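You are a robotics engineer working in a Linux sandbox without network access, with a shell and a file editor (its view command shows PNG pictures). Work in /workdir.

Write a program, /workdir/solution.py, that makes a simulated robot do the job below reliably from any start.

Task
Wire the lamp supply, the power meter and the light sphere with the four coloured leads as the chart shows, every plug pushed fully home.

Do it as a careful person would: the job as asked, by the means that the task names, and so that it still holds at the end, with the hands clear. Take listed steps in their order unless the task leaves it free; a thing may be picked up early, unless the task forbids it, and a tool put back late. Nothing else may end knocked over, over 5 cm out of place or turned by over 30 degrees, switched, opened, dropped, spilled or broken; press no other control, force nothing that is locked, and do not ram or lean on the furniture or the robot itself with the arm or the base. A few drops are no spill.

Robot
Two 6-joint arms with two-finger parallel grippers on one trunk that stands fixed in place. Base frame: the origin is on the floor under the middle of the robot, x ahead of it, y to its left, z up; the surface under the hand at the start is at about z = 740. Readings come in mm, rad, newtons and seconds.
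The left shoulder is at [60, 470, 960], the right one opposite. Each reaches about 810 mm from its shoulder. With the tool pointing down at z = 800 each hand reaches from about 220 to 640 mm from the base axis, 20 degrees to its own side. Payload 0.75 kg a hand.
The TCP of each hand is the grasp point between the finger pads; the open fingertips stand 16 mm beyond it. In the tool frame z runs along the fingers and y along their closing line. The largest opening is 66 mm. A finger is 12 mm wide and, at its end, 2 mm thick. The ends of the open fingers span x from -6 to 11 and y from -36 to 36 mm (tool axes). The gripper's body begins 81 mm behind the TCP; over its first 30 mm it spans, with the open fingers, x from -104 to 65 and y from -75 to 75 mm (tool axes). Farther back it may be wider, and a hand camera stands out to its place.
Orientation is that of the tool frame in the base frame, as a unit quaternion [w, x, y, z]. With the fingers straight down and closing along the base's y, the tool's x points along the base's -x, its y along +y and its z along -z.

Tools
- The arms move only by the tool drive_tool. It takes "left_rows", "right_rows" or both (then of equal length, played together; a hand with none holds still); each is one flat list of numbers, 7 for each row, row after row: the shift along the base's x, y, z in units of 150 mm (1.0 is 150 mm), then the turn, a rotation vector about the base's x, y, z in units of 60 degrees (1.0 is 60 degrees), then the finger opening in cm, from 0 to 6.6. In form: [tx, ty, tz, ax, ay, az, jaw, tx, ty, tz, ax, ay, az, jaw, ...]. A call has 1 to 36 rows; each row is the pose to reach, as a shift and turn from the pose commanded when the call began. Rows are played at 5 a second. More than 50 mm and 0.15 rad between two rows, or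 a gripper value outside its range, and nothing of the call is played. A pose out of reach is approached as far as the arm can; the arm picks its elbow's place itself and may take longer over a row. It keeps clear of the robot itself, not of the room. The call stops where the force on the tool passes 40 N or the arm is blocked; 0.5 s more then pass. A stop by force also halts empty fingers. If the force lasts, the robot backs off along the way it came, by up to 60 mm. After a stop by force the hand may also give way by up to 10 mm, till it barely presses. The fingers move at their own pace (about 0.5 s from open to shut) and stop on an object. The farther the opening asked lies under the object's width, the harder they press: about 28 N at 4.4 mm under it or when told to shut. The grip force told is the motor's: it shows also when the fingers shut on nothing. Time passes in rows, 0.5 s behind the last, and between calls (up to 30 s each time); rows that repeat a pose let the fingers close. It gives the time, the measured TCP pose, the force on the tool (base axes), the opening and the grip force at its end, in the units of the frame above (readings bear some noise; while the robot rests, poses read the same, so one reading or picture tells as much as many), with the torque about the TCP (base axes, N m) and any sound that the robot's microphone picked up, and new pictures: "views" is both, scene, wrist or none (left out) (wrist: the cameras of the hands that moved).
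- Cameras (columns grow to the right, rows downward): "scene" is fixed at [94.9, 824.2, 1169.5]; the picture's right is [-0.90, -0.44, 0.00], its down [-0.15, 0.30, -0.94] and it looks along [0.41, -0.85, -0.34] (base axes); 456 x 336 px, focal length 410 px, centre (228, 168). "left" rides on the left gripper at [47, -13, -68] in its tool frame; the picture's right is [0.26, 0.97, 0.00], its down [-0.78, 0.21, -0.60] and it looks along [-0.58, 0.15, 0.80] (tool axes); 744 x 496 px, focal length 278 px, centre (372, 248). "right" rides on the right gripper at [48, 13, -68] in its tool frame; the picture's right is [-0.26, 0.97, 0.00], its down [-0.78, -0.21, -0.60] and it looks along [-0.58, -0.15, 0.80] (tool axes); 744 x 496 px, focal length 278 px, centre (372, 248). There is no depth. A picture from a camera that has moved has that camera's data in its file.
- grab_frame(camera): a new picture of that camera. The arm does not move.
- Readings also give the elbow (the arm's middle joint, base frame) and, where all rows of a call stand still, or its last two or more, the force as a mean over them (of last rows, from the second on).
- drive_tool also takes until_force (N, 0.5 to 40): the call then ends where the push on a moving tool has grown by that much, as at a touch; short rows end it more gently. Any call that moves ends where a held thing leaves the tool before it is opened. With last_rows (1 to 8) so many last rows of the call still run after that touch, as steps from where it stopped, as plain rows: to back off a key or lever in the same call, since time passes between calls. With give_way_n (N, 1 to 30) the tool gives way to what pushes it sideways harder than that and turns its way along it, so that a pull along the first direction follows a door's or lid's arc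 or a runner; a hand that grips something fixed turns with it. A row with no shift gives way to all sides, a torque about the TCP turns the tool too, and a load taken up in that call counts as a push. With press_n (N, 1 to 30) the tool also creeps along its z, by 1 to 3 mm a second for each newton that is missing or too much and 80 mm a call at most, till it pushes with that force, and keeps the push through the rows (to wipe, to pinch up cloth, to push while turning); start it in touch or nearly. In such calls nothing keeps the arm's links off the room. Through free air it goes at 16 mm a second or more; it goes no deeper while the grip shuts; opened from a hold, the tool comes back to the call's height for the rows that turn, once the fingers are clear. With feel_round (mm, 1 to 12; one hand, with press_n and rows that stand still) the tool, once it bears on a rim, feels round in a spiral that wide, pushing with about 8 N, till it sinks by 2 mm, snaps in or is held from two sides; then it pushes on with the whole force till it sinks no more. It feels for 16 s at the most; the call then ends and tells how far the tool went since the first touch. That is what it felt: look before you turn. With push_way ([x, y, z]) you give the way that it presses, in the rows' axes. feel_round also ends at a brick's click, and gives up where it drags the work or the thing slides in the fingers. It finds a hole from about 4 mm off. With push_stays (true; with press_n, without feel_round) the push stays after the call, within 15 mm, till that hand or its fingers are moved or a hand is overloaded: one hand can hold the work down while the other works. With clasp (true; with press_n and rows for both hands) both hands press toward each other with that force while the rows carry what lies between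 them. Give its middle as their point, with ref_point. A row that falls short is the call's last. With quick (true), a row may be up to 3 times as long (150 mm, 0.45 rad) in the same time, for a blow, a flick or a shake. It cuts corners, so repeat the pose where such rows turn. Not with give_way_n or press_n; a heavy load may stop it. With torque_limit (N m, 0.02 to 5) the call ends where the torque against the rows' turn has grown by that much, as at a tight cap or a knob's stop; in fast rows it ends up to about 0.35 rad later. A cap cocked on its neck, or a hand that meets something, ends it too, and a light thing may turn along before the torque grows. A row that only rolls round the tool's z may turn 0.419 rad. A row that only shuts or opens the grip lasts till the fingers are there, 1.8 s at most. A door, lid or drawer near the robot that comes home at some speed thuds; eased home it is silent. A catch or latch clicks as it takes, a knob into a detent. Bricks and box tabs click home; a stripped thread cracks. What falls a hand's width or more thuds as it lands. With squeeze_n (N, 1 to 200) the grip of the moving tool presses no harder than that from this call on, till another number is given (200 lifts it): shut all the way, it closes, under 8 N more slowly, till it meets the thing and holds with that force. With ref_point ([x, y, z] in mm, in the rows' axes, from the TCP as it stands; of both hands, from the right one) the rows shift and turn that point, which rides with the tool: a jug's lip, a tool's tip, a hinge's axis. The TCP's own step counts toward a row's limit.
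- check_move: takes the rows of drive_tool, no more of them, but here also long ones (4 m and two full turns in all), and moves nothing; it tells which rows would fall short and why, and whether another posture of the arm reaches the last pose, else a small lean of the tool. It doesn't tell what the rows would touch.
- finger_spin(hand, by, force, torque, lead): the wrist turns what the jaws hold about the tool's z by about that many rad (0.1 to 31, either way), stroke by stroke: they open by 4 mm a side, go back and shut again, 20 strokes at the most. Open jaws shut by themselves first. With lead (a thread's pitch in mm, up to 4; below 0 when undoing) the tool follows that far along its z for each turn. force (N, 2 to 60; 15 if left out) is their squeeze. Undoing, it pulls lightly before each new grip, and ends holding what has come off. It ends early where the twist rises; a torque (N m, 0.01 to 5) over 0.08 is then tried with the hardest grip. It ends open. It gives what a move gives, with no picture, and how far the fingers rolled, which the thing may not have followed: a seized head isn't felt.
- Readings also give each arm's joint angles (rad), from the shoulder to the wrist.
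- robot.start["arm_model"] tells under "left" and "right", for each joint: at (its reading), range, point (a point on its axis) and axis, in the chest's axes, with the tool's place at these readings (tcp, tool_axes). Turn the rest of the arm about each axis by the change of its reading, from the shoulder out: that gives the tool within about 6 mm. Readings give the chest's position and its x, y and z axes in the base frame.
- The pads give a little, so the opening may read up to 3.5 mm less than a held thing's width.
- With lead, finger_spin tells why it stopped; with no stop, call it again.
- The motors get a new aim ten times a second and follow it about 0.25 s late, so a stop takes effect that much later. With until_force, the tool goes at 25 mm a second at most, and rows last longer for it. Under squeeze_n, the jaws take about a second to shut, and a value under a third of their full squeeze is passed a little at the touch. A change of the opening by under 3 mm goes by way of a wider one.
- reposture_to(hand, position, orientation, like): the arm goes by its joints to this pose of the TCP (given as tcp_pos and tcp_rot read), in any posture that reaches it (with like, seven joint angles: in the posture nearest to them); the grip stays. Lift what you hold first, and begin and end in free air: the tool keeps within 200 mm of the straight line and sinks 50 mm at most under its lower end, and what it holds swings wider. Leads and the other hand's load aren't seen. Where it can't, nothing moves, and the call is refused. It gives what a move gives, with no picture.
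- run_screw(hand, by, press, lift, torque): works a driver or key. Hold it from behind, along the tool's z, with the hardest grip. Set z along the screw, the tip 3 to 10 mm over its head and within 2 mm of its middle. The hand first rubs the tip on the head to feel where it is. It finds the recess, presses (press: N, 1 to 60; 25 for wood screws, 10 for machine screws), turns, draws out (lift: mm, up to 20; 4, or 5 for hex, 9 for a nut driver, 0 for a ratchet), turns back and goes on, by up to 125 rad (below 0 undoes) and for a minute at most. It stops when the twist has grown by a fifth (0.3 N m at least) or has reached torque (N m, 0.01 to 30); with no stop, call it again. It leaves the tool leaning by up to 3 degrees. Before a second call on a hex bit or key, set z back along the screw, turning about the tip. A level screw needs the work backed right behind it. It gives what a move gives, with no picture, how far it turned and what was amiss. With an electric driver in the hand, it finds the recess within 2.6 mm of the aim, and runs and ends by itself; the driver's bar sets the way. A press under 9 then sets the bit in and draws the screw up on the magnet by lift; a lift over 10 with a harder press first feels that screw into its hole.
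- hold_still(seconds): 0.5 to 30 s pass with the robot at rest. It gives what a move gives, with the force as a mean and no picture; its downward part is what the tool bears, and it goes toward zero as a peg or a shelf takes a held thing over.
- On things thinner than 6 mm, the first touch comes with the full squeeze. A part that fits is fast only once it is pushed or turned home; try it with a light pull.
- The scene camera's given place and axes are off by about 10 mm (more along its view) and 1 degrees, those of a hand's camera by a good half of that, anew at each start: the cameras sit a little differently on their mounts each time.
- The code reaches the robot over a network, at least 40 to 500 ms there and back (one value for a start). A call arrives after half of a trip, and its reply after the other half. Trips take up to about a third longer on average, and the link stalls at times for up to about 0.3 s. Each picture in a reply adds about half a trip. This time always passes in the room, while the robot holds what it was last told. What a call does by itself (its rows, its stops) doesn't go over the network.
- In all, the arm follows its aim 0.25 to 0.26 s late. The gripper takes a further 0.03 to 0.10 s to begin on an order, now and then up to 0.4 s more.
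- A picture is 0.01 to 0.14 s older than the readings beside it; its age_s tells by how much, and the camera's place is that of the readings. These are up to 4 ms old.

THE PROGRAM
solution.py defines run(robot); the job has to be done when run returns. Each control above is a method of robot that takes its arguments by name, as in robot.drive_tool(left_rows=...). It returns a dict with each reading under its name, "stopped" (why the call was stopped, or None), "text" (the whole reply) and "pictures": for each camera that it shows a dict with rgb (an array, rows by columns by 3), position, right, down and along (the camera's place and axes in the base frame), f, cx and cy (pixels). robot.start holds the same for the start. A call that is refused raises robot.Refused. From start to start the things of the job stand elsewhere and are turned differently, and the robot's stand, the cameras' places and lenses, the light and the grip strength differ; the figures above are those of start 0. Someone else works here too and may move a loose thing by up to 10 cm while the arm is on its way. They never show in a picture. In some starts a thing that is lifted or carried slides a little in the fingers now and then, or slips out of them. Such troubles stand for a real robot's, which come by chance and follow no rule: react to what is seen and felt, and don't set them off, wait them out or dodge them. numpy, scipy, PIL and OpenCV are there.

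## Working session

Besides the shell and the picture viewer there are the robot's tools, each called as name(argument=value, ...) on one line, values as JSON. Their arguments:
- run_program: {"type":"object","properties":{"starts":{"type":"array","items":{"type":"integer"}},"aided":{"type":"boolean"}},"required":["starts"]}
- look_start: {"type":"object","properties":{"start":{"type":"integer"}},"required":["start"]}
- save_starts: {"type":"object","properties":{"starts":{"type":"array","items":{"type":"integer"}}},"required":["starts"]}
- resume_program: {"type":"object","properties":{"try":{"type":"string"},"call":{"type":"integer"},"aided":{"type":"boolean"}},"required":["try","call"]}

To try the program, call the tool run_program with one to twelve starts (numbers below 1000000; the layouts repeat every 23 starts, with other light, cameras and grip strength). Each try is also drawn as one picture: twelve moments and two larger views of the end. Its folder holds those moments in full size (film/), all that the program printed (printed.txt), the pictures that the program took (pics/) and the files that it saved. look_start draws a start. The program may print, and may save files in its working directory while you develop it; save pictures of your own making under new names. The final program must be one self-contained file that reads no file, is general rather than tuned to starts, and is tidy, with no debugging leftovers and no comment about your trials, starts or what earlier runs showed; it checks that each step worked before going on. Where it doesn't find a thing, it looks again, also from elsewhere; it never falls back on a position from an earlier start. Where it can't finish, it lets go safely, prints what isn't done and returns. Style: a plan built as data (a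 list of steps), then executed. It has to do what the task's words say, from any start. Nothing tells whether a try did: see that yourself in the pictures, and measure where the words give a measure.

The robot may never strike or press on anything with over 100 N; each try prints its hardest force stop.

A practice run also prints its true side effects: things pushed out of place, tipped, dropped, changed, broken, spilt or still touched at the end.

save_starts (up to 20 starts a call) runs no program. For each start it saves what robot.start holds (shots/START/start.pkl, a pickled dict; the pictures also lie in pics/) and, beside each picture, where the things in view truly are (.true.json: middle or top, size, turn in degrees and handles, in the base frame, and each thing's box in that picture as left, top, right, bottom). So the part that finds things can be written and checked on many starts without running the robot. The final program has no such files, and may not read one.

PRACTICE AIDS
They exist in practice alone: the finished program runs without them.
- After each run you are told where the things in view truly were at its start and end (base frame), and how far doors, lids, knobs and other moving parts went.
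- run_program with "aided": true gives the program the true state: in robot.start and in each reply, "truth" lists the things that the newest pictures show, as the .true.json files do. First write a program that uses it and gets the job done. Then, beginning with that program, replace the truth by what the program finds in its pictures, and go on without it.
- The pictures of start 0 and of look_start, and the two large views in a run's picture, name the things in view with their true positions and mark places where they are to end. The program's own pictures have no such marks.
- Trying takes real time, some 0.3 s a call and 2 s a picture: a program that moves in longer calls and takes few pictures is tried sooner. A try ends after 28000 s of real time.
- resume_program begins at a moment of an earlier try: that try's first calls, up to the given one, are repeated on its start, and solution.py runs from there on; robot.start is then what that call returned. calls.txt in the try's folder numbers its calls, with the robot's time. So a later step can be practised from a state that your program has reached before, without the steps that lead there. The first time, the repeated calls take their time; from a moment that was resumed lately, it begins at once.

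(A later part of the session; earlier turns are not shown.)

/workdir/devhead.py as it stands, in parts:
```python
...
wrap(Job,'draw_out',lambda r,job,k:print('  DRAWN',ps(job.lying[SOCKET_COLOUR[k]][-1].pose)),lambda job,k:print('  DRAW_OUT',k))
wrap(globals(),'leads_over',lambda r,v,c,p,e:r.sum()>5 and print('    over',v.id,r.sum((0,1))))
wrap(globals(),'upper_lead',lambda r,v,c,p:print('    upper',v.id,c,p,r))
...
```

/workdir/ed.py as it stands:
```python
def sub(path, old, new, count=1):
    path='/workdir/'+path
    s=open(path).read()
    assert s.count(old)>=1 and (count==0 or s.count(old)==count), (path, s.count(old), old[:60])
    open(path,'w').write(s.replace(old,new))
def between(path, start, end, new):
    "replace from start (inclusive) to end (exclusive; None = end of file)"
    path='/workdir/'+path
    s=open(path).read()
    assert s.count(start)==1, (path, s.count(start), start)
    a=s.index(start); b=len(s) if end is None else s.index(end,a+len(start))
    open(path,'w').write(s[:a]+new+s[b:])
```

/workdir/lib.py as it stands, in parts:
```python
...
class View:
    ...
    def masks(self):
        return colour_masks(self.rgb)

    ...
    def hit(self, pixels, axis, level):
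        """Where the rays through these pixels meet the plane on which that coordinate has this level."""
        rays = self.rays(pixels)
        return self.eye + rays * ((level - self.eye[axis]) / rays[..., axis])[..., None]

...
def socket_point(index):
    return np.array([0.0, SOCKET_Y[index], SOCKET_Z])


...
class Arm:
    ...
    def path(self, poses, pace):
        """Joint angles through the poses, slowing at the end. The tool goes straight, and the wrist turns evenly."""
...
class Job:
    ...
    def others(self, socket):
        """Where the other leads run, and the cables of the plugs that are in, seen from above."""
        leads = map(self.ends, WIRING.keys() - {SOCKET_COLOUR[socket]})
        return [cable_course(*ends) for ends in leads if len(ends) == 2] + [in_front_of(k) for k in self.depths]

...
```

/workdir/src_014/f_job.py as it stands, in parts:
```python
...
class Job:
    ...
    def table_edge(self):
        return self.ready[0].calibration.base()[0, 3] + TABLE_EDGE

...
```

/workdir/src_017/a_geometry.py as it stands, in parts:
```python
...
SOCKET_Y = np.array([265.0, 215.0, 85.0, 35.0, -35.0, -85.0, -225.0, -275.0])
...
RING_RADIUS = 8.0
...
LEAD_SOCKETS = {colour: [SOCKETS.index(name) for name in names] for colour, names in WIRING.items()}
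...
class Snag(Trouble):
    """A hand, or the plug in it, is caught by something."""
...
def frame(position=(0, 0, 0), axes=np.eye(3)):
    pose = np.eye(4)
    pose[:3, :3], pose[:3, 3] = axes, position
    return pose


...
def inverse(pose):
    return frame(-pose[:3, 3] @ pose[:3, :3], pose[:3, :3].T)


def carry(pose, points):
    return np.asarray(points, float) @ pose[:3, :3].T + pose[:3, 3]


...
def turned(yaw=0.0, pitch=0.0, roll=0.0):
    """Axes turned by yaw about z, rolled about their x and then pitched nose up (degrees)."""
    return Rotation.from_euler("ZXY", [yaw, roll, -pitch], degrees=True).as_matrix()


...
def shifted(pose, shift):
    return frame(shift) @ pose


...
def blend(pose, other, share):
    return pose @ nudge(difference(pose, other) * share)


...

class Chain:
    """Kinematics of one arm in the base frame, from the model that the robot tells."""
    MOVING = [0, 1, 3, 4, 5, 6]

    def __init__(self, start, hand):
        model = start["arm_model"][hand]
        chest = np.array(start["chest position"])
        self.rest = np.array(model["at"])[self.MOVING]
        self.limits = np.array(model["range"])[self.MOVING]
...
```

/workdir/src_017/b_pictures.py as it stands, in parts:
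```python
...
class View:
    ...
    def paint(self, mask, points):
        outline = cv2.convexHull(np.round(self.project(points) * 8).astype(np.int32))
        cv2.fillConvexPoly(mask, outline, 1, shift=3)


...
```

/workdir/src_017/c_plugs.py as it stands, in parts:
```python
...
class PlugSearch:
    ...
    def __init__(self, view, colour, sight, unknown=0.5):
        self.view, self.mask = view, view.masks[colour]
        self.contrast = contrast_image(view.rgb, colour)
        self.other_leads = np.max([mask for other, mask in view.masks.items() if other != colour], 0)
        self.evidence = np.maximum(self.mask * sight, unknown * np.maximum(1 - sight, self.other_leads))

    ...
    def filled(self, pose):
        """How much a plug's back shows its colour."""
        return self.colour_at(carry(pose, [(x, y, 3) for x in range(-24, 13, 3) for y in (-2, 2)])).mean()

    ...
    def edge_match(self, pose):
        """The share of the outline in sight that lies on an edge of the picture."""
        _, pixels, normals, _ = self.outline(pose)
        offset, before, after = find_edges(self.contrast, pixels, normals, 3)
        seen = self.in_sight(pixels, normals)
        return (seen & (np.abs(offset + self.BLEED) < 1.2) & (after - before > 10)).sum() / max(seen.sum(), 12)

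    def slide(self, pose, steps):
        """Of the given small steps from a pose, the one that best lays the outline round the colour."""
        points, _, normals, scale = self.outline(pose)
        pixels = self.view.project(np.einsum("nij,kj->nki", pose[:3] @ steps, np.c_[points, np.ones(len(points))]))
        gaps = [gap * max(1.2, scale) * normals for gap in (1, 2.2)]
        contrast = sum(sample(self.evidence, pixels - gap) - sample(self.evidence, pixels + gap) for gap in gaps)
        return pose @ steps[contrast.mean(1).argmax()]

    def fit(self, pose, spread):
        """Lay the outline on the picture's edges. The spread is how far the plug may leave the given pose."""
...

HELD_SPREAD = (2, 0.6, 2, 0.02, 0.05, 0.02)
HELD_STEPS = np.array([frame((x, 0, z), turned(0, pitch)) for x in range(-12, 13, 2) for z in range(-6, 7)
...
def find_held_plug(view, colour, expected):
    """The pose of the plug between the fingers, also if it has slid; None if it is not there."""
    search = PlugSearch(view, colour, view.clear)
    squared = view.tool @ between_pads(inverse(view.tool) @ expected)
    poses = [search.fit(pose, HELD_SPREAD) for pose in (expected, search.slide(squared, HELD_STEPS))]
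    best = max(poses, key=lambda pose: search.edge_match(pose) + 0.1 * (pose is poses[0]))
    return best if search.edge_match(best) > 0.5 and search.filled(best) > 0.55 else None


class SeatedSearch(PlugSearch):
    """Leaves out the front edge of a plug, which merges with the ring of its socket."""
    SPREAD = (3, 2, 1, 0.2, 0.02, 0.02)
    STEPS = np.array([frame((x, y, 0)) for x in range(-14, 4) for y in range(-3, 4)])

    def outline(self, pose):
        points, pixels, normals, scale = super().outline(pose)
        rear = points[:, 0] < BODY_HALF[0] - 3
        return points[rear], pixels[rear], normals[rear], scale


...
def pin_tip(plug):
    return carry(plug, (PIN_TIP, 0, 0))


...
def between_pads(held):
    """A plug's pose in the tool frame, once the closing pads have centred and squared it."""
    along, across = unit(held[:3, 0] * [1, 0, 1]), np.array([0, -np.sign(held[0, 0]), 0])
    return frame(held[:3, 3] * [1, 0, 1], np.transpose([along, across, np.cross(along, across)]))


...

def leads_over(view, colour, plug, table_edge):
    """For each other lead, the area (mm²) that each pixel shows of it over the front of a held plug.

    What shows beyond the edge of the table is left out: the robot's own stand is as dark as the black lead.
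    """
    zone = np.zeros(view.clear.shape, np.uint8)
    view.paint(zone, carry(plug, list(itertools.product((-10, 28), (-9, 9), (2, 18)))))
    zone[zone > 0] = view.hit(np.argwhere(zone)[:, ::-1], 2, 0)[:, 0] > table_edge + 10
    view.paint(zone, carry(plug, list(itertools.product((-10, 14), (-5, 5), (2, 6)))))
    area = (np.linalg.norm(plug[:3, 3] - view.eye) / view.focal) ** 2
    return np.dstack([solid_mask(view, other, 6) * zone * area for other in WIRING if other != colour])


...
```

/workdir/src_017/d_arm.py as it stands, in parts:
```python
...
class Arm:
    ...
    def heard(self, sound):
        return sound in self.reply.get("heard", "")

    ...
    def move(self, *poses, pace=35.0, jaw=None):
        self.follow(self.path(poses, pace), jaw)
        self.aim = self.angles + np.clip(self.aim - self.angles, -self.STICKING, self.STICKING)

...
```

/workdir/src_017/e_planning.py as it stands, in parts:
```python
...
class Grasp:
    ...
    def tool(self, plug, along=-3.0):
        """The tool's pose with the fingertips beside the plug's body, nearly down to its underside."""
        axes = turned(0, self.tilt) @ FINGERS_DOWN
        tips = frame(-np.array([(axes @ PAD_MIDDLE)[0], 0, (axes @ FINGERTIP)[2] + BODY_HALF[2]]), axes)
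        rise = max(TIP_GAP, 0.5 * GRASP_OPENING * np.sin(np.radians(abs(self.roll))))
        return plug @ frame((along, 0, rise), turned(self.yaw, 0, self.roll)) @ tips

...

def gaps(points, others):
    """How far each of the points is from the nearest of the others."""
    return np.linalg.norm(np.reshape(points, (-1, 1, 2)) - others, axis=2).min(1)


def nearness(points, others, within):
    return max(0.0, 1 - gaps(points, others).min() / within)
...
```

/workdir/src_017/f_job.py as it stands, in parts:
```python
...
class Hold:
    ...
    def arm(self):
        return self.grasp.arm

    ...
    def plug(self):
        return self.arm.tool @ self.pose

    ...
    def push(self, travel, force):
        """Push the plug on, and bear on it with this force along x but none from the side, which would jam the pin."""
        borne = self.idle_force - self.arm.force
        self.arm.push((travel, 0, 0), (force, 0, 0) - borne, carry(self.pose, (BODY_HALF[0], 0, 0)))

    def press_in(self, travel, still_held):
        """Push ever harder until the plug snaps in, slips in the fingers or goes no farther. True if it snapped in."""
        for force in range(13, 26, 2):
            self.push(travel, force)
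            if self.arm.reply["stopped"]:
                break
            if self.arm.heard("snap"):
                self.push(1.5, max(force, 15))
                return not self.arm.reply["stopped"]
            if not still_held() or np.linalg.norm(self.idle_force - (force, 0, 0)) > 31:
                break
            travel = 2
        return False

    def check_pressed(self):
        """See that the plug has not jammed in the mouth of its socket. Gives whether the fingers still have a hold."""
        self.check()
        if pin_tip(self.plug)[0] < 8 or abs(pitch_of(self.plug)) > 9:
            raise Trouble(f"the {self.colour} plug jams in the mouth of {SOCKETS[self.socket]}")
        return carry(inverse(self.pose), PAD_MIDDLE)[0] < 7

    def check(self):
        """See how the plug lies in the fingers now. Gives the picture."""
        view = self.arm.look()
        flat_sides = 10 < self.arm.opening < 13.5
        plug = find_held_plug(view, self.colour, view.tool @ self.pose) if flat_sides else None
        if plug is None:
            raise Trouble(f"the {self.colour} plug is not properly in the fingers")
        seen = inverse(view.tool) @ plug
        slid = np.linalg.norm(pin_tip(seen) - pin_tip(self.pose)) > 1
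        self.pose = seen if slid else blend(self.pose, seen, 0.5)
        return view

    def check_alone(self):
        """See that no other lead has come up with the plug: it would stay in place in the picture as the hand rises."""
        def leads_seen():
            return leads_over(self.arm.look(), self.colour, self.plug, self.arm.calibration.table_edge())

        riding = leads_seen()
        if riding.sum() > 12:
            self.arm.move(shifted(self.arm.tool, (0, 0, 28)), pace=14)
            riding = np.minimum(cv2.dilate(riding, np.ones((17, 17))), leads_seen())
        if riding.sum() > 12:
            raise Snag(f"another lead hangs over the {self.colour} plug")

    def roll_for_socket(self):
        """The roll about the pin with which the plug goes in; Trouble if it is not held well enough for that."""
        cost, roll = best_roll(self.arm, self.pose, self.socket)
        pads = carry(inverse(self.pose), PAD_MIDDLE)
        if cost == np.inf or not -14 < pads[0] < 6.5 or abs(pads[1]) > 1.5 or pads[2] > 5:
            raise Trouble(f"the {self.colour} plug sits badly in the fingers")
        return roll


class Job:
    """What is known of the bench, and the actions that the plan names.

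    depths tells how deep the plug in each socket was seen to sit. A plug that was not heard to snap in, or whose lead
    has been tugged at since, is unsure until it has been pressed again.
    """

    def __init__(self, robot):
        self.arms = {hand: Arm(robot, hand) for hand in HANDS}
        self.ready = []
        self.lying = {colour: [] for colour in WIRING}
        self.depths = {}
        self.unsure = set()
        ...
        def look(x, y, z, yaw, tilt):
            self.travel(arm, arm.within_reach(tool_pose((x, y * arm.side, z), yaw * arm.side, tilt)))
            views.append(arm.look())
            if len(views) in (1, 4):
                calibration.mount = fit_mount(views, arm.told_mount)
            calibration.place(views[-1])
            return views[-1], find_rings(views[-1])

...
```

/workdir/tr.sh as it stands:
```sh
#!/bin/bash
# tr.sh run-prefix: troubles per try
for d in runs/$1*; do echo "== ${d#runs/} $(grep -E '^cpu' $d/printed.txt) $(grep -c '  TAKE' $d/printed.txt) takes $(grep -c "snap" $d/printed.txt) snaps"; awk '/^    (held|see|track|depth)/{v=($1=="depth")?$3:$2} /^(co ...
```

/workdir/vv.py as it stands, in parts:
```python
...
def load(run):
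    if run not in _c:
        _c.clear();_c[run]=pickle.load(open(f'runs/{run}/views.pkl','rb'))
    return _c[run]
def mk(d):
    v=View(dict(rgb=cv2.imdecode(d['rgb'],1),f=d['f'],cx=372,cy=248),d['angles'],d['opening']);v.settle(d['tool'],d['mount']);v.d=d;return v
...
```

```bash
cd /workdir && cp lib.py lib_old.py && python3 - <<'EOF'
from ed import *
between('src/c_plugs.py','HELD_SPREAD = (','class SeatedSearch','''class HeldSearch(PlugSearch):
    """Leaves out the part of a red or black plug's outline that merges with the ring of a socket behind it."""
    SPREAD = (2, 0.6, 2, 0.02, 0.05, 0.02)
    STEPS = np.array([frame((x, 0, z), turned(0, pitch)) for x in range(-12, 13, 2) for z in range(-6, 7)
                      for pitch in range(-30, 31, 5)])

    def in_sight(self, pixels, normals):
        rings = np.array([socket_point(k)[1:] for k in LEAD_SOCKETS[self.colour]])
        on_ring = gaps(self.view.hit(pixels, 0, 0.0)[:, 1:], rings) < RING_RADIUS + 2
        return super().in_sight(pixels, normals) & ~(on_ring & (self.colour in ("red", "black")))


def find_held_plug(view, colour, expected):
    """The pose of the plug between the fingers, also if it has slid; None if it is not there."""
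    search = HeldSearch(view, colour, view.clear)
    squared = view.tool @ between_pads(inverse(view.tool) @ expected)
    poses = [search.fit(pose, search.SPREAD) for pose in (expected, search.slide(squared, search.STEPS))]
    best = max(poses, key=lambda pose: search.edge_match(pose) + search.filled(pose) + 0.12 * (pose is poses[0]))
    return best if search.edge_match(best) > max(0.45, 1.15 - search.filled(best)) else None


''')
sub('src/c_plugs.py','self.view, self.mask = view, view.masks[colour]','self.view, self.colour, self.mask = view, colour, view.masks[colour]')
g='''def gaps(points, others):
    """How far each of the points is from the nearest of the others."""
    return np.linalg.norm(np.reshape(points, (-1, 1, 2)) - others, axis=2).min(1)


'''
sub('src/e_planning.py',g,'')
sub('src/a_geometry.py','class Chain:',g.replace('each of the points','each of the points of a plane')+'class Chain:')
EOF
./build.sh devhead.py; cat > t17.py <<'EOF'
from vv import *
import lib,lib_old,glob,os
from multiprocessing import Pool
def one(run):
    D=load(run);out=[];P=None
    for i,d in enumerate(D):
        if 'plug' not in d: P=None;continue
        if d['colour'] not in('black','red'): continue
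        v=mk(d);first=P is None
        if first: P=[inverse(v.tool)@d['expected']]*2
        row=[]
        for k,m in enumerate((lib_old,lib)):
            p=m.find_held_plug(v,d['colour'],v.tool@P[k])
            if p is None: row.append([np.nan]*4);continue
            seen=inverse(v.tool)@p;sl=np.linalg.norm(pin_tip(seen)-pin_tip(P[k]))
            P[k]=seen if sl>1 else blend(P[k],seen,.5)
            t=pin_tip(v.tool@P[k]);t[1]-=SOCKET_Y[np.abs(SOCKET_Y-t[1]).argmin()]
            row.append([sl,*(t-[0,0,45])])
        out.append((run,i,d['colour'],first,np.array(row)))
    return out
if __name__=='__main__':
    runs=[os.path.basename(r) for p in ('013','014','016','017') for r in sorted(glob.glob(f'runs/{p}_*'))]
    R=sum(Pool(2).map(one,runs),[]);pickle.dump(R,open('tmp/t17.pkl','wb'))
    np.set_printoptions(precision=2)
    for c in('black','red'):
        A=np.array([r[4] for r in R if r[2]==c and not r[3]])
        print(c,len(A),'none',np.isnan(A[:,:,0]).sum(0))
        for lo,hi in((-30,-8),(-8,0),(0,5),(5,30)):
            m=(A[:,1,1]>lo)&(A[:,1,1]<hi)
            for k in(0,1): print('  ',lo,hi,m.sum(),'old new'.split()[k],'slip',np.nanpercentile(A[m,k,0],[50,90,99]),'z',np.nanpercentile(A[m,k,3],[2,16,50,84,98]))
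    for r in R:
        if np.isnan(r[4][1,0]) or (r[4][1,0]>4 and not r[3]) or r[3] and np.abs(r[4][0]-r[4][1]).max()>1: print(r[:4],r[4].ravel())
EOF
python3 t17.py
```

```text
black 483 none [1 0]
   -30 -8 83 old slip [0.64 1.46 7.52] z [-13.72 -10.66  -6.28  -1.68   1.09]
   -30 -8 83 new slip [0.64 1.5  7.44] z [-13.67 -10.62  -6.26  -1.71   1.07]
   -8 0 130 old slip [0.35 0.85 1.79] z [-2.52 -1.26 -0.11  0.95  2.3 ]
   -8 0 130 new slip [0.39 1.1  1.95] z [-2.52 -1.29 -0.12  1.1   2.69]
   0 5 106 old slip [0.36 1.74 2.4 ] z [-3.89 -1.1  -0.05  0.97  2.72]
   0 5 106 new slip [0.56 1.13 2.01] z [-3.16 -0.96  0.28  1.37  2.97]
   5 30 164 old slip [1.5  3.46 7.09] z [-2.   -0.82  1.51  4.04  6.16]
   5 30 164 new slip [0.79 1.28 2.87] z [-2.14 -0.68  0.41  1.86  3.46]
red 397 none [0 1]
   -30 -8 79 old slip [0.38 0.85 2.32] z [-12.12  -8.06  -4.5   -2.5    0.88]
   -30 -8 79 new slip [0.38 0.85 2.32] z [-12.12  -8.06  -4.5   -2.52   0.88]
   -8 0 115 old slip [0.24 0.52 1.06] z [-2.05 -1.02  0.07  0.91  1.95]
   -8 0 115 new slip [0.31 0.71 1.35] z [-2.04 -0.97  0.17  1.02  2.21]
   0 5 124 old slip [0.26 0.87 2.24] z [-2.35 -1.22 -0.11  0.67  1.48]
   0 5 124 new slip [0.77 1.49 2.2 ] z [-2.47 -0.81  0.58  1.86  2.79]
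   5 30 78 old slip [0.2  0.38 0.91] z [-1.04 -0.25  0.16  0.75  1.3 ]
   5 30 78 new slip [0.65 1.19 2.16] z [-0.57  0.4   1.18  2.33  3.25]
('013_start121', 68, 'black', False) [  5.91 -20.18  -0.19  -0.19   5.91 -20.18  -0.19  -0.19]
('013_start123', 77, 'red', False) [ 0.41  6.7  -0.32  0.73   nan   nan   nan   nan]
('014_start154', 72, 'black', False) [ 14.39 -16.49  -7.16  11.05  14.39 -16.49  -7.16  11.05]
```

```bash
cd /workdir && cp src_017/{a_geometry,c_plugs,e_planning}.py src/ && python3 - <<'EOF'
from ed import *
between('src/c_plugs.py','    best = max(poses, key=lambda pose: search.edge_match(pose) + 0.1','class SeatedSearch','''    best = max(poses, key=lambda pose: search.edge_match(pose) + search.filled(pose) + 0.18 * (pose is poses[0]))
    return best if search.edge_match(best) > max(0.45, 1.15 - search.filled(best)) else None


''')
F='src/f_job.py'
between(F,'    def check_alone(self):','    def roll_for_socket','''    def check_alone(self):
        """See that no other lead has come up with the plug: it would stay in place in the picture as the hand rises."""
        before = None
        for rise in (26, 22, 0):
            seen = leads_over(self.arm.look(), self.colour, self.plug, self.arm.calibration.table_edge())
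            if before is not None:
                seen *= before.any((0, 1))
                if np.minimum(cv2.dilate(before, np.ones((17, 17))), seen).sum() > 12:
                    raise Snag(f"another lead hangs over the {self.colour} plug")
            if seen.sum() < 12 or not rise:
                return
            before = seen
            self.arm.move(shifted(self.arm.tool, (0, 0, rise)), pace=14)

''')
between(F,'    def press_in(','    def check_pressed','''    def press_in(self, travel, still_held):
        """Push ever harder until the plug snaps in or goes no farther. False if a stop or a slip cuts that short."""
        for force in range(13, 26, 2):
            self.push(travel, force)
            if self.arm.heard("snap") and not self.arm.reply["stopped"]:
                self.push(1.5, max(force, 15))
                break
            if self.arm.reply["stopped"] or not still_held():
                return False
            if np.linalg.norm(self.idle_force - (force, 0, 0)) > 31:
                break
            travel = 2
        return not self.arm.reply["stopped"]

''')
sub(F,'''A plug that was not heard to snap in, or whose lead
    has been tugged at since, is unsure until it has been pressed again.''','''A plug whose pressing was cut short, or whose lead
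    has been tugged at since, is unsure until it has been pressed again.''')
EOF
./build.sh devhead.py; python3 t17.py | grep -v "old slip"; cat > t18.py <<'EOF'
"riders over the body of the held plug, in all held views"
from vv import *
import glob,os
from multiprocessing import Pool
def one(run):
    D=load(run);out=[]
    for i,d in enumerate(D):
        if 'plug' not in d: continue
        v=mk(d);a=leads_over(v,d['colour'],d['plug'],np.inf).sum((0,1))
        if a.max()>1.5: out.append(f"{i}{d['colour'][0]}{a.round().astype(int)}")
    return run,out
if __name__=='__main__':
    runs=[os.path.basename(r) for p in ('013','014','016','017') for r in sorted(glob.glob(f'runs/{p}_*'))]
    for r,o in Pool(2).map(one,runs):
        if o: print(r,*o)
EOF
python3 t18.py
```

```text
black 483 none [1 0]
   -30 -8 83 new slip [0.65 1.86 7.44] z [-13.67 -10.62  -6.26  -1.71   1.07]
   -8 0 130 new slip [0.35 0.85 1.79] z [-2.52 -1.24 -0.11  0.95  2.3 ]
   0 5 106 new slip [0.36 1.74 2.4 ] z [-3.89 -1.1  -0.05  0.97  2.72]
   5 30 164 new slip [1.48 3.39 4.07] z [-2.   -0.82  1.49  3.47  6.09]
red 397 none [0 0]
   -30 -8 79 new slip [0.38 0.85 2.32] z [-12.12  -8.06  -4.5   -2.5    0.88]
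   -8 0 115 new slip [0.24 0.52 1.06] z [-2.05 -1.02  0.07  0.91  1.95]
   0 5 124 new slip [0.26 0.87 2.24] z [-2.35 -1.22 -0.11  0.67  1.48]
   5 30 79 new slip [0.21 0.42 0.89] z [-1.04 -0.24  0.16  0.75  1.3 ]
('013_start121', 68, 'black', False) [  5.91 -20.18  -0.19  -0.19   5.91 -20.18  -0.19  -0.19]
('013_start123', 50, 'black', False) [ 4.08 15.29  0.02  4.07  4.08 15.29  0.02  4.07]
('014_start154', 39, 'black', True) [  2.1  -27.31  -1.77  35.11   1.65 -29.14  -1.47  36.26]
('014_start154', 72, 'black', False) [ 14.39 -16.49  -7.16  11.05  14.39 -16.49  -7.16  11.05]
('017_start164', 108, 'black', False) [ 4.26 13.48 -0.98  6.1   4.26 13.48 -0.98  6.1 ]
('017_start164', 125, 'black', False) [ 4.06 13.49 -1.45  6.18  4.06 13.49 -1.45  6.18]
('017_start168', 19, 'red', True) [  9.64 -19.24  61.06   6.88   5.3  -19.87  62.13   2.48]
017_start169 120y[ 0  0 53] 121y[ 0  0 52] 122y[ 0  0 52] 123y[ 0  0 52] 124y[ 0  0 52] 125y[ 0  0 52] 126y[ 0  0 53] 127y[ 0  0 53] 128y[ 0  0 52] 129y[ 0  0 53] 130y[ 0  0 55] 131y[ 0  0 55] 132y[ 0  0 55] 133y[ 0  0 54] 134y[ 0  0 55] 135y[ 0  0 55] 136y[ 0  0 55]
```

```bash
cd /workdir && python3 - <<'EOF'
from ed import *
sub('src/c_plugs.py','0.18 * (pose is poses[0])','0.12 * (pose is poses[0])')
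between('src/c_plugs.py','def leads_over(','    area = (np.linalg','''def leads_over(view, colour, plug, table_edge=None):
    """For each other lead, the area (mm²) that each pixel shows of it on the back of a held plug.

    Given the edge of the table, the space round the plug's front counts too, as far as the table lies behind it.
    """
    zone = np.zeros(view.clear.shape, np.uint8)
    if table_edge is not None:
        view.paint(zone, carry(plug, list(itertools.product((-10, 28), (-9, 9), (2, 18)))))
        zone[zone > 0] = view.hit(np.argwhere(zone)[:, ::-1], 2, 0)[:, 0] > table_edge + 10
    view.paint(zone, carry(plug, list(itertools.product((-10, 14), (-5, 5), (2, 6)))))
''')
F='src/f_job.py'
sub(F,'''        self.pose = seen if slid else blend(self.pose, seen, 0.5)
''','''        self.pose = seen if slid else blend(self.pose, seen, 0.5)
        if leads_over(view, self.colour, plug).sum() > 12:
            raise Snag(f"another lead rides on the {self.colour} plug")
''')
EOF
sed -i "s/lambda r,v,c,p,e:/lambda r,v,c,p,e=None:/" devhead.py; rm lib_old.py
./build.sh devhead.py; python3 undefined.py; awk 'length>120{print FILENAME": "FNR}' src/*.py
```

```text
undefined set()
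unused {'__str__'}
```

run_program(starts=[173,174,175,176,177,178,179,180,181,182,183,192])

```text
start 173: the program ran to its end; ended at 513 s after 312 calls; force stops 0; side effects: none; picture: runs/018_start173/film.png
truly, at the start (base frame, mm): red lead middle [259.0, 80.0, 743.0]; red plug middle [345.0, 164.0, 746.0], turned -78.0 degrees; red plug middle [371.0, 37.0, 746.0], turned -78.0 degrees; black lead middle [256.0, 311.0, 743.0]; black plug middle [359.0, 372.0, 746.0], turned -93.0 degrees; black plug middle [354.0, 242.0, 746.0], turned -93.0 degrees; yellow lead middle [294.0, -136.0, 743.0]; yellow plug middle [410.0, -107.0, 746.0], turned -108.0 degrees; yellow plug middle [369.0, -230.0, 746.0], turned -110.0 degrees; blue lead middle [286.0, -145.0, 744.0]; blue plug middle [349.0, -52.0, 746.0], turned -72.0 degrees; blue plug middle [414.0, -178.0, 746.0], turned -77.0 degrees
truly, at the end (base frame, mm): red lead middle [349.0, 175.0, 768.0]; red plug middle [443.0, 265.0, 785.0], turned -90.0 degrees; red plug middle [442.0, 85.0, 785.0], turned -90.0 degrees; black lead middle [349.0, 125.0, 770.0]; black plug middle [442.0, 215.0, 785.0], turned -90.0 degrees; black plug middle [442.0, 35.0, 785.0], turned -90.0 degrees; yellow lead middle [352.0, -135.0, 764.0]; yellow plug middle [442.0, -35.0, 785.0], turned -90.0 degrees; yellow plug middle [442.0, -225.0, 785.0], turned -90.0 degrees; blue lead middle [356.0, -181.0, 761.0]; blue plug middle [442.0, -85.0, 785.0], turned -90.0 degrees; blue plug middle [442.0, -275.0, 785.0], turned -91.0 degrees

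start 174: the program ran to its end; ended at 551 s after 371 calls; force stops 0; side effects: none; picture: runs/018_start174/film.png
truly, at the start (base frame, mm): red lead middle [314.0, 62.0, 742.0]; red plug middle [420.0, 120.0, 746.0], turned -94.0 degrees; red plug middle [410.0, -10.0, 747.0], turned -94.0 degrees; black lead middle [319.0, 304.0, 742.0]; black plug middle [414.0, 378.0, 746.0], turned -85.0 degrees; black plug middle [425.0, 248.0, 746.0], turned -85.0 degrees; yellow lead middle [396.0, -291.0, 743.0]; yellow plug middle [465.0, -194.0, 746.0], turned -68.0 degrees; yellow plug middle [513.0, -314.0, 746.0], turned -68.0 degrees; blue lead middle [412.0, 30.0, 743.0]; blue plug middle [510.0, 99.0, 746.0], turned -87.0 degrees; blue plug middle [516.0, -31.0, 746.0], turned -87.0 degrees
truly, at the end (base frame, mm): red lead middle [449.0, 222.0, 768.0]; red plug middle [543.0, 315.0, 785.0], turned -90.0 degrees; red plug middle [542.0, 135.0, 785.0], turned -90.0 degrees; black lead middle [449.0, 175.0, 769.0]; black plug middle [542.0, 265.0, 785.0], turned -90.0 degrees; black plug middle [542.0, 85.0, 785.0], turned -90.0 degrees; yellow lead middle [456.0, -79.0, 771.0]; yellow plug middle [542.0, 15.0, 785.0], turned -90.0 degrees; yellow plug middle [542.0, -175.0, 785.0], turned -90.0 degrees; blue lead middle [455.0, -127.0, 774.0]; blue plug middle [542.0, -35.0, 785.0], turned -90.0 degrees

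start 175: the program ran to its end; ended at 548 s after 349 calls; force stops 0; side effects: none; picture: runs/018_start175/film.png
truly, at the start (base frame, mm): red lead middle [280.0, -4.0, 743.0]; red plug middle [393.0, 36.0, 746.0], turned -103.0 degrees; red plug middle [364.0, -90.0, 747.0], turned -103.0 degrees; black lead middle [300.0, 304.0, 743.0]; black plug middle [417.0, 332.0, 746.0], turned -109.0 degrees; black plug middle [374.0, 210.0, 746.0], turned -109.0 degrees; yellow lead middle [372.0, -361.0, 743.0]; yellow plug middle [428.0, -256.0, 746.0], turned -61.0 degrees; yellow plug middle [492.0, -369.0, 746.0], turned -61.0 degrees; blue lead middle [351.0, -118.0, 743.0]; blue plug middle [421.0, -21.0, 746.0], turned -69.0 degrees; blue plug middle [468.0, -142.0, 746.0], turned -69.0 degrees
truly, at the end (base frame, mm): red lead middle [350.0, 173.0, 765.0]; red plug middle [443.0, 265.0, 785.0], turned -90.0 degrees; red plug middle [442.0, 85.0, 785.0], turned -90.0 degrees; black lead middle [349.0, 123.0, 768.0]; black plug middle [442.0, 215.0, 785.0], turned -90.0 degrees; black plug middle [442.0, 35.0, 785.0], turned -90.0 degrees; yellow lead middle [352.0, -139.0, 770.0]; yellow plug middle [442.0, -35.0, 785.0], turned -90.0 degrees; yellow plug middle [442.0, -225.0, 785.0], turned -90.0 degrees; blue lead middle [353.0, -169.0, 768.0]; blue plug middle [442.0, -85.0, 785.0], turned -90.0 degrees; blue plug middle [442.0, -275.0, 785.0], turned -90.0 degrees

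start 176: the program ran to its end; ended at 471 s after 332 calls; force stops 0; side effects: none; picture: runs/018_start176/film.png
truly, at the start (base frame, mm): red lead middle [267.0, -5.0, 743.0]; red plug middle [360.0, 71.0, 746.0], turned -84.0 degrees; red plug middle [375.0, -59.0, 747.0], turned -85.0 degrees; black lead middle [245.0, 264.0, 741.0]; black plug middle [356.0, 309.0, 746.0], turned -101.0 degrees; black plug middle [332.0, 181.0, 746.0], turned -101.0 degrees; yellow lead middle [270.0, -309.0, 742.0]; yellow plug middle [349.0, -219.0, 746.0], turned -74.0 degrees; yellow plug middle [385.0, -344.0, 746.0], turned -74.0 degrees; blue lead middle [351.0, -47.0, 743.0]; blue plug middle [463.0, -3.0, 746.0], turned -101.0 degrees; blue plug middle [438.0, -131.0, 746.0], turned -101.0 degrees
truly, at the end (base frame, mm): red lead middle [399.0, 175.0, 768.0]; red plug middle [492.0, 265.0, 785.0], turned -90.0 degrees; red plug middle [492.0, 85.0, 785.0], turned -90.0 degrees; black lead middle [398.0, 125.0, 770.0]; black plug middle [492.0, 215.0, 785.0], turned -90.0 degrees; black plug middle [492.0, 35.0, 785.0], turned -90.0 degrees; yellow lead middle [403.0, -143.0, 771.0]; yellow plug middle [492.0, -35.0, 785.0], turned -89.0 degrees; yellow plug middle [492.0, -225.0, 785.0], turned -90.0 degrees; blue lead middle [403.0, -169.0, 768.0]; blue plug middle [492.0, -85.0, 785.0], turned -90.0 degrees; blue plug middle [492.0, -275.0, 785.0], turned -90.0 degrees

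start 177: the program ran to its end; ended at 857 s after 537 calls; force stops 2, the hardest at 40 N; side effects: none; picture: runs/018_start177/film.png
truly, at the start (base frame, mm): red lead middle [240.0, 59.0, 744.0]; red plug middle [326.0, 152.0, 746.0], turned -68.0 degrees; red plug middle [349.0, 19.0, 748.0], turned -75.0 degrees; black lead middle [345.0, 370.0, 743.0]; black plug middle [464.0, 388.0, 746.0], turned -114.0 degrees; black plug middle [410.0, 269.0, 746.0], turned -114.0 degrees; yellow lead middle [250.0, -271.0, 743.0]; yellow plug middle [349.0, -205.0, 746.0], turned -89.0 degrees; yellow plug middle [351.0, -335.0, 746.0], turned -89.0 degrees; blue lead middle [289.0, -36.0, 743.0]; blue plug middle [410.0, -32.0, 746.0], turned -120.0 degrees; blue plug middle [342.0, -143.0, 746.0], turned -121.0 degrees
truly, at the end (base frame, mm): red lead middle [351.0, 174.0, 762.0]; red plug middle [442.0, 265.0, 785.0], turned -90.0 degrees; red plug middle [442.0, 85.0, 785.0], turned -90.0 degrees; black lead middle [351.0, 134.0, 776.0]; black plug middle [442.0, 215.0, 785.0], turned -90.0 degrees; black plug middle [441.0, 35.0, 785.0], turned -90.0 degrees; yellow lead middle [351.0, -130.0, 770.0]; yellow plug middle [442.0, -35.0, 785.0], turned -90.0 degrees; yellow plug middle [442.0, -225.0, 785.0], turned -90.0 degrees; blue lead middle [352.0, -177.0, 767.0]; blue plug middle [442.0, -85.0, 785.0], turned -90.0 degrees; blue plug middle [442.0, -275.0, 785.0], turned -91.0 degrees

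start 178: the program ran to its end; ended at 692 s after 401 calls; force stops 0; side effects: none; picture: runs/018_start178/film.png
truly, at the start (base frame, mm): red lead middle [323.0, 18.0, 743.0]; red plug middle [447.0, 45.0, 746.0], turned -116.0 degrees; red plug middle [390.0, -72.0, 746.0], turned -116.0 degrees; black lead middle [274.0, 151.0, 743.0]; black plug middle [382.0, 204.0, 746.0], turned -97.0 degrees; black plug middle [366.0, 75.0, 746.0], turned -97.0 degrees; yellow lead middle [305.0, -246.0, 744.0]; yellow plug middle [412.0, -193.0, 746.0], turned -97.0 degrees; yellow plug middle [398.0, -322.0, 746.0], turned -96.0 degrees; blue lead middle [318.0, -168.0, 743.0]; blue plug middle [429.0, -122.0, 746.0], turned -100.0 degrees; blue plug middle [405.0, -250.0, 746.0], turned -100.0 degrees
truly, at the end (base frame, mm): red lead middle [402.0, 60.0, 768.0]; red plug middle [493.0, 165.0, 785.0], turned -90.0 degrees; red plug middle [492.0, -15.0, 785.0], turned -90.0 degrees; black lead middle [403.0, 33.0, 770.0]; black plug middle [492.0, 115.0, 785.0], turned -90.0 degrees; black plug middle [492.0, -65.0, 785.0], turned -90.0 degrees; yellow lead middle [401.0, -231.0, 767.0]; yellow plug middle [492.0, -135.0, 785.0], turned -90.0 degrees; yellow plug middle [492.0, -325.0, 785.0], turned -90.0 degrees; blue lead middle [454.0, -315.0, 788.0]; blue plug middle [492.0, -185.0, 785.0], turned -90.0 degrees; blue plug middle [492.0, -375.0, 785.0], turned -91.0 degrees

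start 179: the program ran to its end; ended at 654 s after 432 calls; force stops 0; side effects: none; picture: runs/018_start179/film.png
truly, at the start (base frame, mm): red lead middle [241.0, 84.0, 744.0]; red plug middle [336.0, 158.0, 746.0], turned -85.0 degrees; red plug middle [348.0, 28.0, 746.0], turned -85.0 degrees; black lead middle [272.0, 294.0, 743.0]; black plug middle [381.0, 344.0, 746.0], turned -98.0 degrees; black plug middle [363.0, 216.0, 746.0], turned -98.0 degrees; yellow lead middle [296.0, -296.0, 743.0]; yellow plug middle [400.0, -237.0, 746.0], turned -93.0 degrees; yellow plug middle [393.0, -367.0, 746.0], turned -93.0 degrees; blue lead middle [282.0, 48.0, 743.0]; blue plug middle [391.0, 99.0, 746.0], turned -97.0 degrees; blue plug middle [374.0, -30.0, 746.0], turned -98.0 degrees
truly, at the end (base frame, mm): red lead middle [357.0, 179.0, 762.0]; red plug middle [442.0, 85.0, 785.0], turned -90.0 degrees; black lead middle [349.0, 124.0, 769.0]; black plug middle [442.0, 215.0, 785.0], turned -90.0 degrees; black plug middle [442.0, 35.0, 785.0], turned -90.0 degrees; yellow lead middle [350.0, -130.0, 771.0]; yellow plug middle [442.0, -35.0, 785.0], turned -90.0 degrees; yellow plug middle [442.0, -225.0, 785.0], turned -90.0 degrees; blue lead middle [360.0, -160.0, 764.0]; blue plug middle [442.0, -85.0, 785.0], turned -90.0 degrees; blue plug middle [442.0, -275.0, 785.0], turned -90.0 degrees

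start 180: the program ran to its end; ended at 493 s after 342 calls; force stops 0; side effects: none; picture: runs/018_start180/film.png
truly, at the start (base frame, mm): red lead middle [394.0, -91.0, 743.0]; red plug middle [476.0, -3.0, 746.0], turned -76.0 degrees; red plug middle [508.0, -129.0, 746.0], turned -76.0 degrees; black lead middle [390.0, 205.0, 743.0]; black plug middle [477.0, 289.0, 746.0], turned -79.0 degrees; black plug middle [502.0, 161.0, 746.0], turned -79.0 degrees; yellow lead middle [321.0, -275.0, 742.0]; yellow plug middle [440.0, -268.0, 746.0], turned -120.0 degrees; yellow plug middle [375.0, -381.0, 746.0], turned -120.0 degrees; blue lead middle [315.0, -22.0, 743.0]; blue plug middle [420.0, 35.0, 746.0], turned -94.0 degrees; blue plug middle [411.0, -95.0, 747.0], turned -94.0 degrees
truly, at the end (base frame, mm): red lead middle [450.0, 124.0, 765.0]; red plug middle [543.0, 215.0, 785.0], turned -90.0 degrees; red plug middle [542.0, 35.0, 785.0], turned -90.0 degrees; black lead middle [450.0, 75.0, 766.0]; black plug middle [542.0, 165.0, 785.0], turned -90.0 degrees; black plug middle [542.0, -15.0, 785.0], turned -90.0 degrees; yellow lead middle [451.0, -180.0, 770.0]; yellow plug middle [542.0, -85.0, 785.0], turned -90.0 degrees; yellow plug middle [542.0, -275.0, 785.0], turned -90.0 degrees; blue lead middle [451.0, -228.0, 767.0]; blue plug middle [542.0, -135.0, 785.0], turned -90.0 degrees; blue plug middle [542.0, -325.0, 785.0], turned -90.0 degrees

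start 181: the program ran to its end; ended at 865 s after 511 calls; force stops 0; side effects: none; picture: runs/018_start181/film.png
truly, at the start (base frame, mm): red lead middle [342.0, 21.0, 743.0]; red plug middle [459.0, 48.0, 746.0], turned -110.0 degrees; red plug middle [415.0, -74.0, 746.0], turned -110.0 degrees; black lead middle [264.0, 155.0, 743.0]; black plug middle [360.0, 226.0, 746.0], turned -86.0 degrees; black plug middle [368.0, 96.0, 746.0], turned -86.0 degrees; yellow lead middle [320.0, -423.0, 743.0]; yellow plug middle [407.0, -340.0, 746.0], turned -79.0 degrees; yellow plug middle [431.0, -468.0, 746.0], turned -79.0 degrees; blue lead middle [257.0, -146.0, 743.0]; blue plug middle [375.0, -125.0, 746.0], turned -113.0 degrees; blue plug middle [325.0, -245.0, 746.0], turned -113.0 degrees
truly, at the end (base frame, mm): red lead middle [350.0, 67.0, 767.0]; red plug middle [442.0, 165.0, 785.0], turned -90.0 degrees; red plug middle [442.0, -15.0, 785.0], turned -90.0 degrees; black lead middle [355.0, 12.0, 774.0]; black plug middle [442.0, 115.0, 785.0], turned -90.0 degrees; black plug middle [442.0, -65.0, 785.0], turned -90.0 degrees; yellow lead middle [350.0, -230.0, 770.0]; yellow plug middle [442.0, -135.0, 785.0], turned -90.0 degrees; yellow plug middle [442.0, -325.0, 785.0], turned -90.0 degrees; blue lead middle [351.0, -280.0, 768.0]; blue plug middle [442.0, -185.0, 785.0], turned -90.0 degrees; blue plug middle [442.0, -375.0, 785.0], turned -90.0 degrees

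start 182: the program ran to its end; ended at 769 s after 418 calls; force stops 0; side effects: none; picture: runs/018_start182/film.png
truly, at the start (base frame, mm): red lead middle [345.0, 16.0, 743.0]; red plug middle [450.0, 73.0, 746.0], turned -94.0 degrees; red plug middle [440.0, -56.0, 746.0], turned -94.0 degrees; black lead middle [308.0, 213.0, 743.0]; black plug middle [413.0, 271.0, 746.0], turned -94.0 degrees; black plug middle [404.0, 141.0, 746.0], turned -94.0 degrees; yellow lead middle [233.0, -163.0, 740.0]; yellow plug middle [340.0, -109.0, 746.0], turned -96.0 degrees; yellow plug middle [326.0, -239.0, 746.0], turned -96.0 degrees; blue lead middle [265.0, 42.0, 742.0]; blue plug middle [368.0, 103.0, 746.0], turned -92.0 degrees; blue plug middle [364.0, -27.0, 747.0], turned -93.0 degrees
truly, at the end (base frame, mm): red lead middle [401.0, 174.0, 767.0]; red plug middle [493.0, 265.0, 785.0], turned -90.0 degrees; red plug middle [492.0, 85.0, 785.0], turned -90.0 degrees; black lead middle [405.0, 132.0, 766.0]; black plug middle [492.0, 215.0, 785.0], turned -90.0 degrees; black plug middle [492.0, 35.0, 785.0], turned -90.0 degrees; yellow lead middle [400.0, -130.0, 770.0]; yellow plug middle [492.0, -35.0, 785.0], turned -90.0 degrees; yellow plug middle [492.0, -225.0, 785.0], turned -90.0 degrees; blue lead middle [401.0, -182.0, 767.0]; blue plug middle [492.0, -85.0, 785.0], turned -90.0 degrees; blue plug middle [492.0, -275.0, 785.0], turned -90.0 degrees

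start 183: the program ran to its end; ended at 488 s after 326 calls; force stops 0; side effects: none; picture: runs/018_start183/film.png
truly, at the start (base frame, mm): red lead middle [258.0, 30.0, 744.0]; red plug middle [373.0, 61.0, 746.0], turned -108.0 degrees; red plug middle [334.0, -63.0, 747.0], turned -109.0 degrees; black lead middle [247.0, 243.0, 743.0]; black plug middle [323.0, 335.0, 746.0], turned -72.0 degrees; black plug middle [363.0, 211.0, 746.0], turned -72.0 degrees; yellow lead middle [247.0, -230.0, 743.0]; yellow plug middle [364.0, -203.0, 746.0], turned -109.0 degrees; yellow plug middle [321.0, -325.0, 746.0], turned -109.0 degrees; blue lead middle [307.0, -78.0, 743.0]; blue plug middle [396.0, 3.0, 746.0], turned -81.0 degrees; blue plug middle [417.0, -125.0, 746.0], turned -81.0 degrees
truly, at the end (base frame, mm): red lead middle [360.0, 150.0, 771.0]; red plug middle [442.0, 85.0, 785.0], turned -90.0 degrees; black lead middle [350.0, 132.0, 767.0]; black plug middle [442.0, 215.0, 785.0], turned -90.0 degrees; black plug middle [442.0, 35.0, 785.0], turned -90.0 degrees; yellow lead middle [349.0, -132.0, 771.0]; yellow plug middle [442.0, -36.0, 785.0], turned -88.0 degrees; yellow plug middle [442.0, -225.0, 785.0], turned -91.0 degrees; blue lead middle [400.0, -136.0, 783.0]; blue plug middle [442.0, -85.0, 785.0], turned -91.0 degrees; blue plug middle [442.0, -274.0, 785.0], turned -93.0 degrees

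start 192: the program ran to its end; ended at 444 s after 313 calls; force stops 0; side effects: none; picture: runs/018_start192/film.png
truly, at the start (base frame, mm): red lead middle [385.0, -8.0, 743.0]; red plug middle [477.0, 69.0, 746.0], turned -83.0 degrees; red plug middle [493.0, -61.0, 746.0], turned -83.0 degrees; black lead middle [419.0, 366.0, 743.0]; black plug middle [517.0, 436.0, 746.0], turned -87.0 degrees; black plug middle [523.0, 306.0, 746.0], turned -87.0 degrees; yellow lead middle [408.0, -218.0, 743.0]; yellow plug middle [525.0, -193.0, 746.0], turned -111.0 degrees; yellow plug middle [479.0, -314.0, 746.0], turned -111.0 degrees; blue lead middle [319.0, 51.0, 744.0]; blue plug middle [411.0, 127.0, 746.0], turned -83.0 degrees; blue plug middle [427.0, -2.0, 747.0], turned -83.0 degrees
truly, at the end (base frame, mm): red lead middle [449.0, 225.0, 769.0]; red plug middle [543.0, 315.0, 785.0], turned -90.0 degrees; red plug middle [542.0, 135.0, 785.0], turned -90.0 degrees; black lead middle [449.0, 176.0, 767.0]; black plug middle [542.0, 265.0, 785.0], turned -90.0 degrees; black plug middle [542.0, 85.0, 785.0], turned -90.0 degrees; yellow lead middle [452.0, -78.0, 768.0]; yellow plug middle [542.0, 15.0, 785.0], turned -90.0 degrees; yellow plug middle [542.0, -175.0, 785.0], turned -91.0 degrees; blue lead middle [457.0, -122.0, 767.0]; blue plug middle [542.0, -35.0, 785.0], turned -90.0 degrees; blue plug middle [542.0, -225.0, 785.0], turned -90.0 degrees
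```

```bash
cd /workdir; cp -r src src_018; ./tr.sh 018 | grep -v "DRAW_OUT" | cut -c1-100; grep -h "All eight\|Not done" runs/018*/printed.txt | sort | uniq -c
```

```text
== 018_start173 cpu 32 calls 312 views 127 10 takes 8 snaps
  v51 connect meter OUT L: another lead lies over the yellow plug
  v52   DRAWN (-107,-156,6.5 y50 u-0 r0)
  v104 connect supply N: the black plug is not where it was
== 018_start174 cpu 43 calls 371 views 151 11 takes 8 snaps
  v19 connect meter IN N: the black plug sits badly in the fingers
  v90 connect meter OUT N: another lead lies over the blue plug
  v91   DRAWN (-159,-80,6.5 y57 u-0 r0)
  v97 connect meter OUT N: the blue plug is not properly in the fingers
== 018_start175 cpu 40 calls 349 views 136 10 takes 8 snaps
  v41 connect meter IN N: the black plug sits badly in the fingers
  v58 connect supply N: the black plug lies where no hand can take it
  v58   DRAWN (-85,216,6.5 y72 u-0 r0)
  v78 connect meter OUT N: the fingers did not close on the blue plug
  v115 connect sphere N: the blue plug lies where no hand can take it
  v115   DRAWN (-55,-157,6.5 y7 u-0 r0)
== 018_start176 cpu 36 calls 332 views 139 9 takes 8 snaps
  v41 connect supply L: the red plug sits badly in the fingers
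== 018_start177 cpu 64 calls 537 views 190 15 takes 8 snaps
  v19 connect meter IN L: the red plug sits badly in the fingers
  v48 connect supply L: another lead lies over the red plug
  v49       !call 131 stopped in row 5 (left hand): the force on the tool passed its limit at 40 N (
  v49       !call 132 stopped in row 4 (left hand): the force on the tool passed its limit at 40 N (
  v49 connect supply L: the left hand met something on its way
  v51   DRAWN (-134,166,6.5 y111 u-0 r0)
  v57 connect supply L: another lead hangs over the red plug
  v60   DRAWN (-140,138,6.5 y67 u-0 r0)
  v65 connect supply L: another lead hangs over the red plug
  v68   DRAWN (-157,111,6.5 y59 u-0 r0)
  v74 connect supply L: another lead hangs over the red plug
  v125 connect sphere N: another lead lies over the blue plug
  v126   DRAWN (-168,-77,6.5 y-63 u-0 r0)
  v137 connect sphere N: the blue plug sits badly in the fingers
  v148 inspect supply L: there is no red plug in supply L
  v162   DRAWN (-181,53,6.5 y78 u-0 r0)
  v177   PUSH_HOME 2
  v177       !call 509 stopped in row 4 (left hand): the arm was blocked; the commanded pose is now 
== 018_start178 cpu 46 calls 401 views 149 11 takes 8 snaps
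  v42 connect meter IN N: another lead hangs over the black plug
  v45   DRAWN (-211,112,6.5 y55 u-0 r0)
  v104 connect meter OUT N: another lead hangs over the blue plug
  v107   DRAWN (-171,-9,6.5 y-8 u-0 r0)
  v124 connect sphere N: another lead lies over the blue plug
  v125   DRAWN (-170,-212,6.5 y58 u-0 r0)
== 018_start179 cpu 58 calls 432 views 157 13 takes 8 snaps
  v17 connect meter IN L: another lead lies over the red plug
  v18   DRAWN (-146,41,6.5 y-30 u-0 r0)
  v74 connect sphere L: another lead lies over the yellow plug
  v75   DRAWN (-80,-223,6.5 y-94 u-0 r0)
  v77 connect sphere L: the yellow plug lies where no hand can take it
  v77   DRAWN (-93,-183,6.5 y-58 u-0 r0)
  v105 connect supply L: another lead lies over the red plug
  v106   DRAWN (-166,244,6.5 y-76 u-0 r0)
  v114 connect supply L: the red plug sits badly in the fingers
  v131 connect supply N: another lead lies over the black plug
  v132   DRAWN (-126,175,6.5 y73 u-0 r0)
== 018_start180 cpu 37 calls 342 views 138 10 takes 8 snaps
  v81 connect meter IN L: the red plug sits badly in the fingers
  v97 connect meter OUT L: another lead lies over the yellow plug
  v100   DRAWN (-208,-190,6.5 y-13 u-0 r0)
== 018_start181 cpu 60 calls 511 views 196 14 takes 8 snaps
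  v19 connect supply L: the red plug sits badly in the fingers
  v53 connect meter IN N: the black plug sits badly in the fingers
  v63 connect meter IN N: the black plug sits badly in the fingers
  v73       !call 184 stopped in row 8 (right hand): the held thing left the tool; the commanded pos
  v73 connect meter IN N: the right hand lost what it held
  v81   DRAWN (-159,57,6.5 y-50 u-0 r0)
  v94 connect meter IN N: the black plug sits badly in the fingers
  v119 connect supply N: another lead lies over the black plug
  v125   DRAWN (-130,178,6.5 y73 u-0 r0)
  v172 connect sphere L: the yellow plug lies where no hand can take it
  v172   DRAWN (-91,-214,6.5 y-69 u-0 r0)
== 018_start182 cpu 50 calls 418 views 158 13 takes 8 snaps
  v37 connect meter IN N: another lead lies over the black plug
  v38   DRAWN (-175,141,6.5 y2 u-0 r0)
  v56 connect sphere N: another lead lies over the blue plug
  v57   DRAWN (-180,28,6.5 y40 u-0 r0)
  v67 connect sphere N: the blue plug sits badly in the fingers
  v82 connect meter OUT N: another lead lies over the blue plug
  v83   DRAWN (-130,-94,6.5 y88 u-0 r0)
  v132 connect sphere L: the yellow plug sits badly in the fingers
== 018_start183 cpu 31 calls 326 views 137 9 takes 8 snaps
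  v110 connect supply N: the black plug sits badly in the fingers
== 018_start192 cpu 30 calls 313 views 132 8 takes 8 snaps
     12 All eight plugs are home.
```

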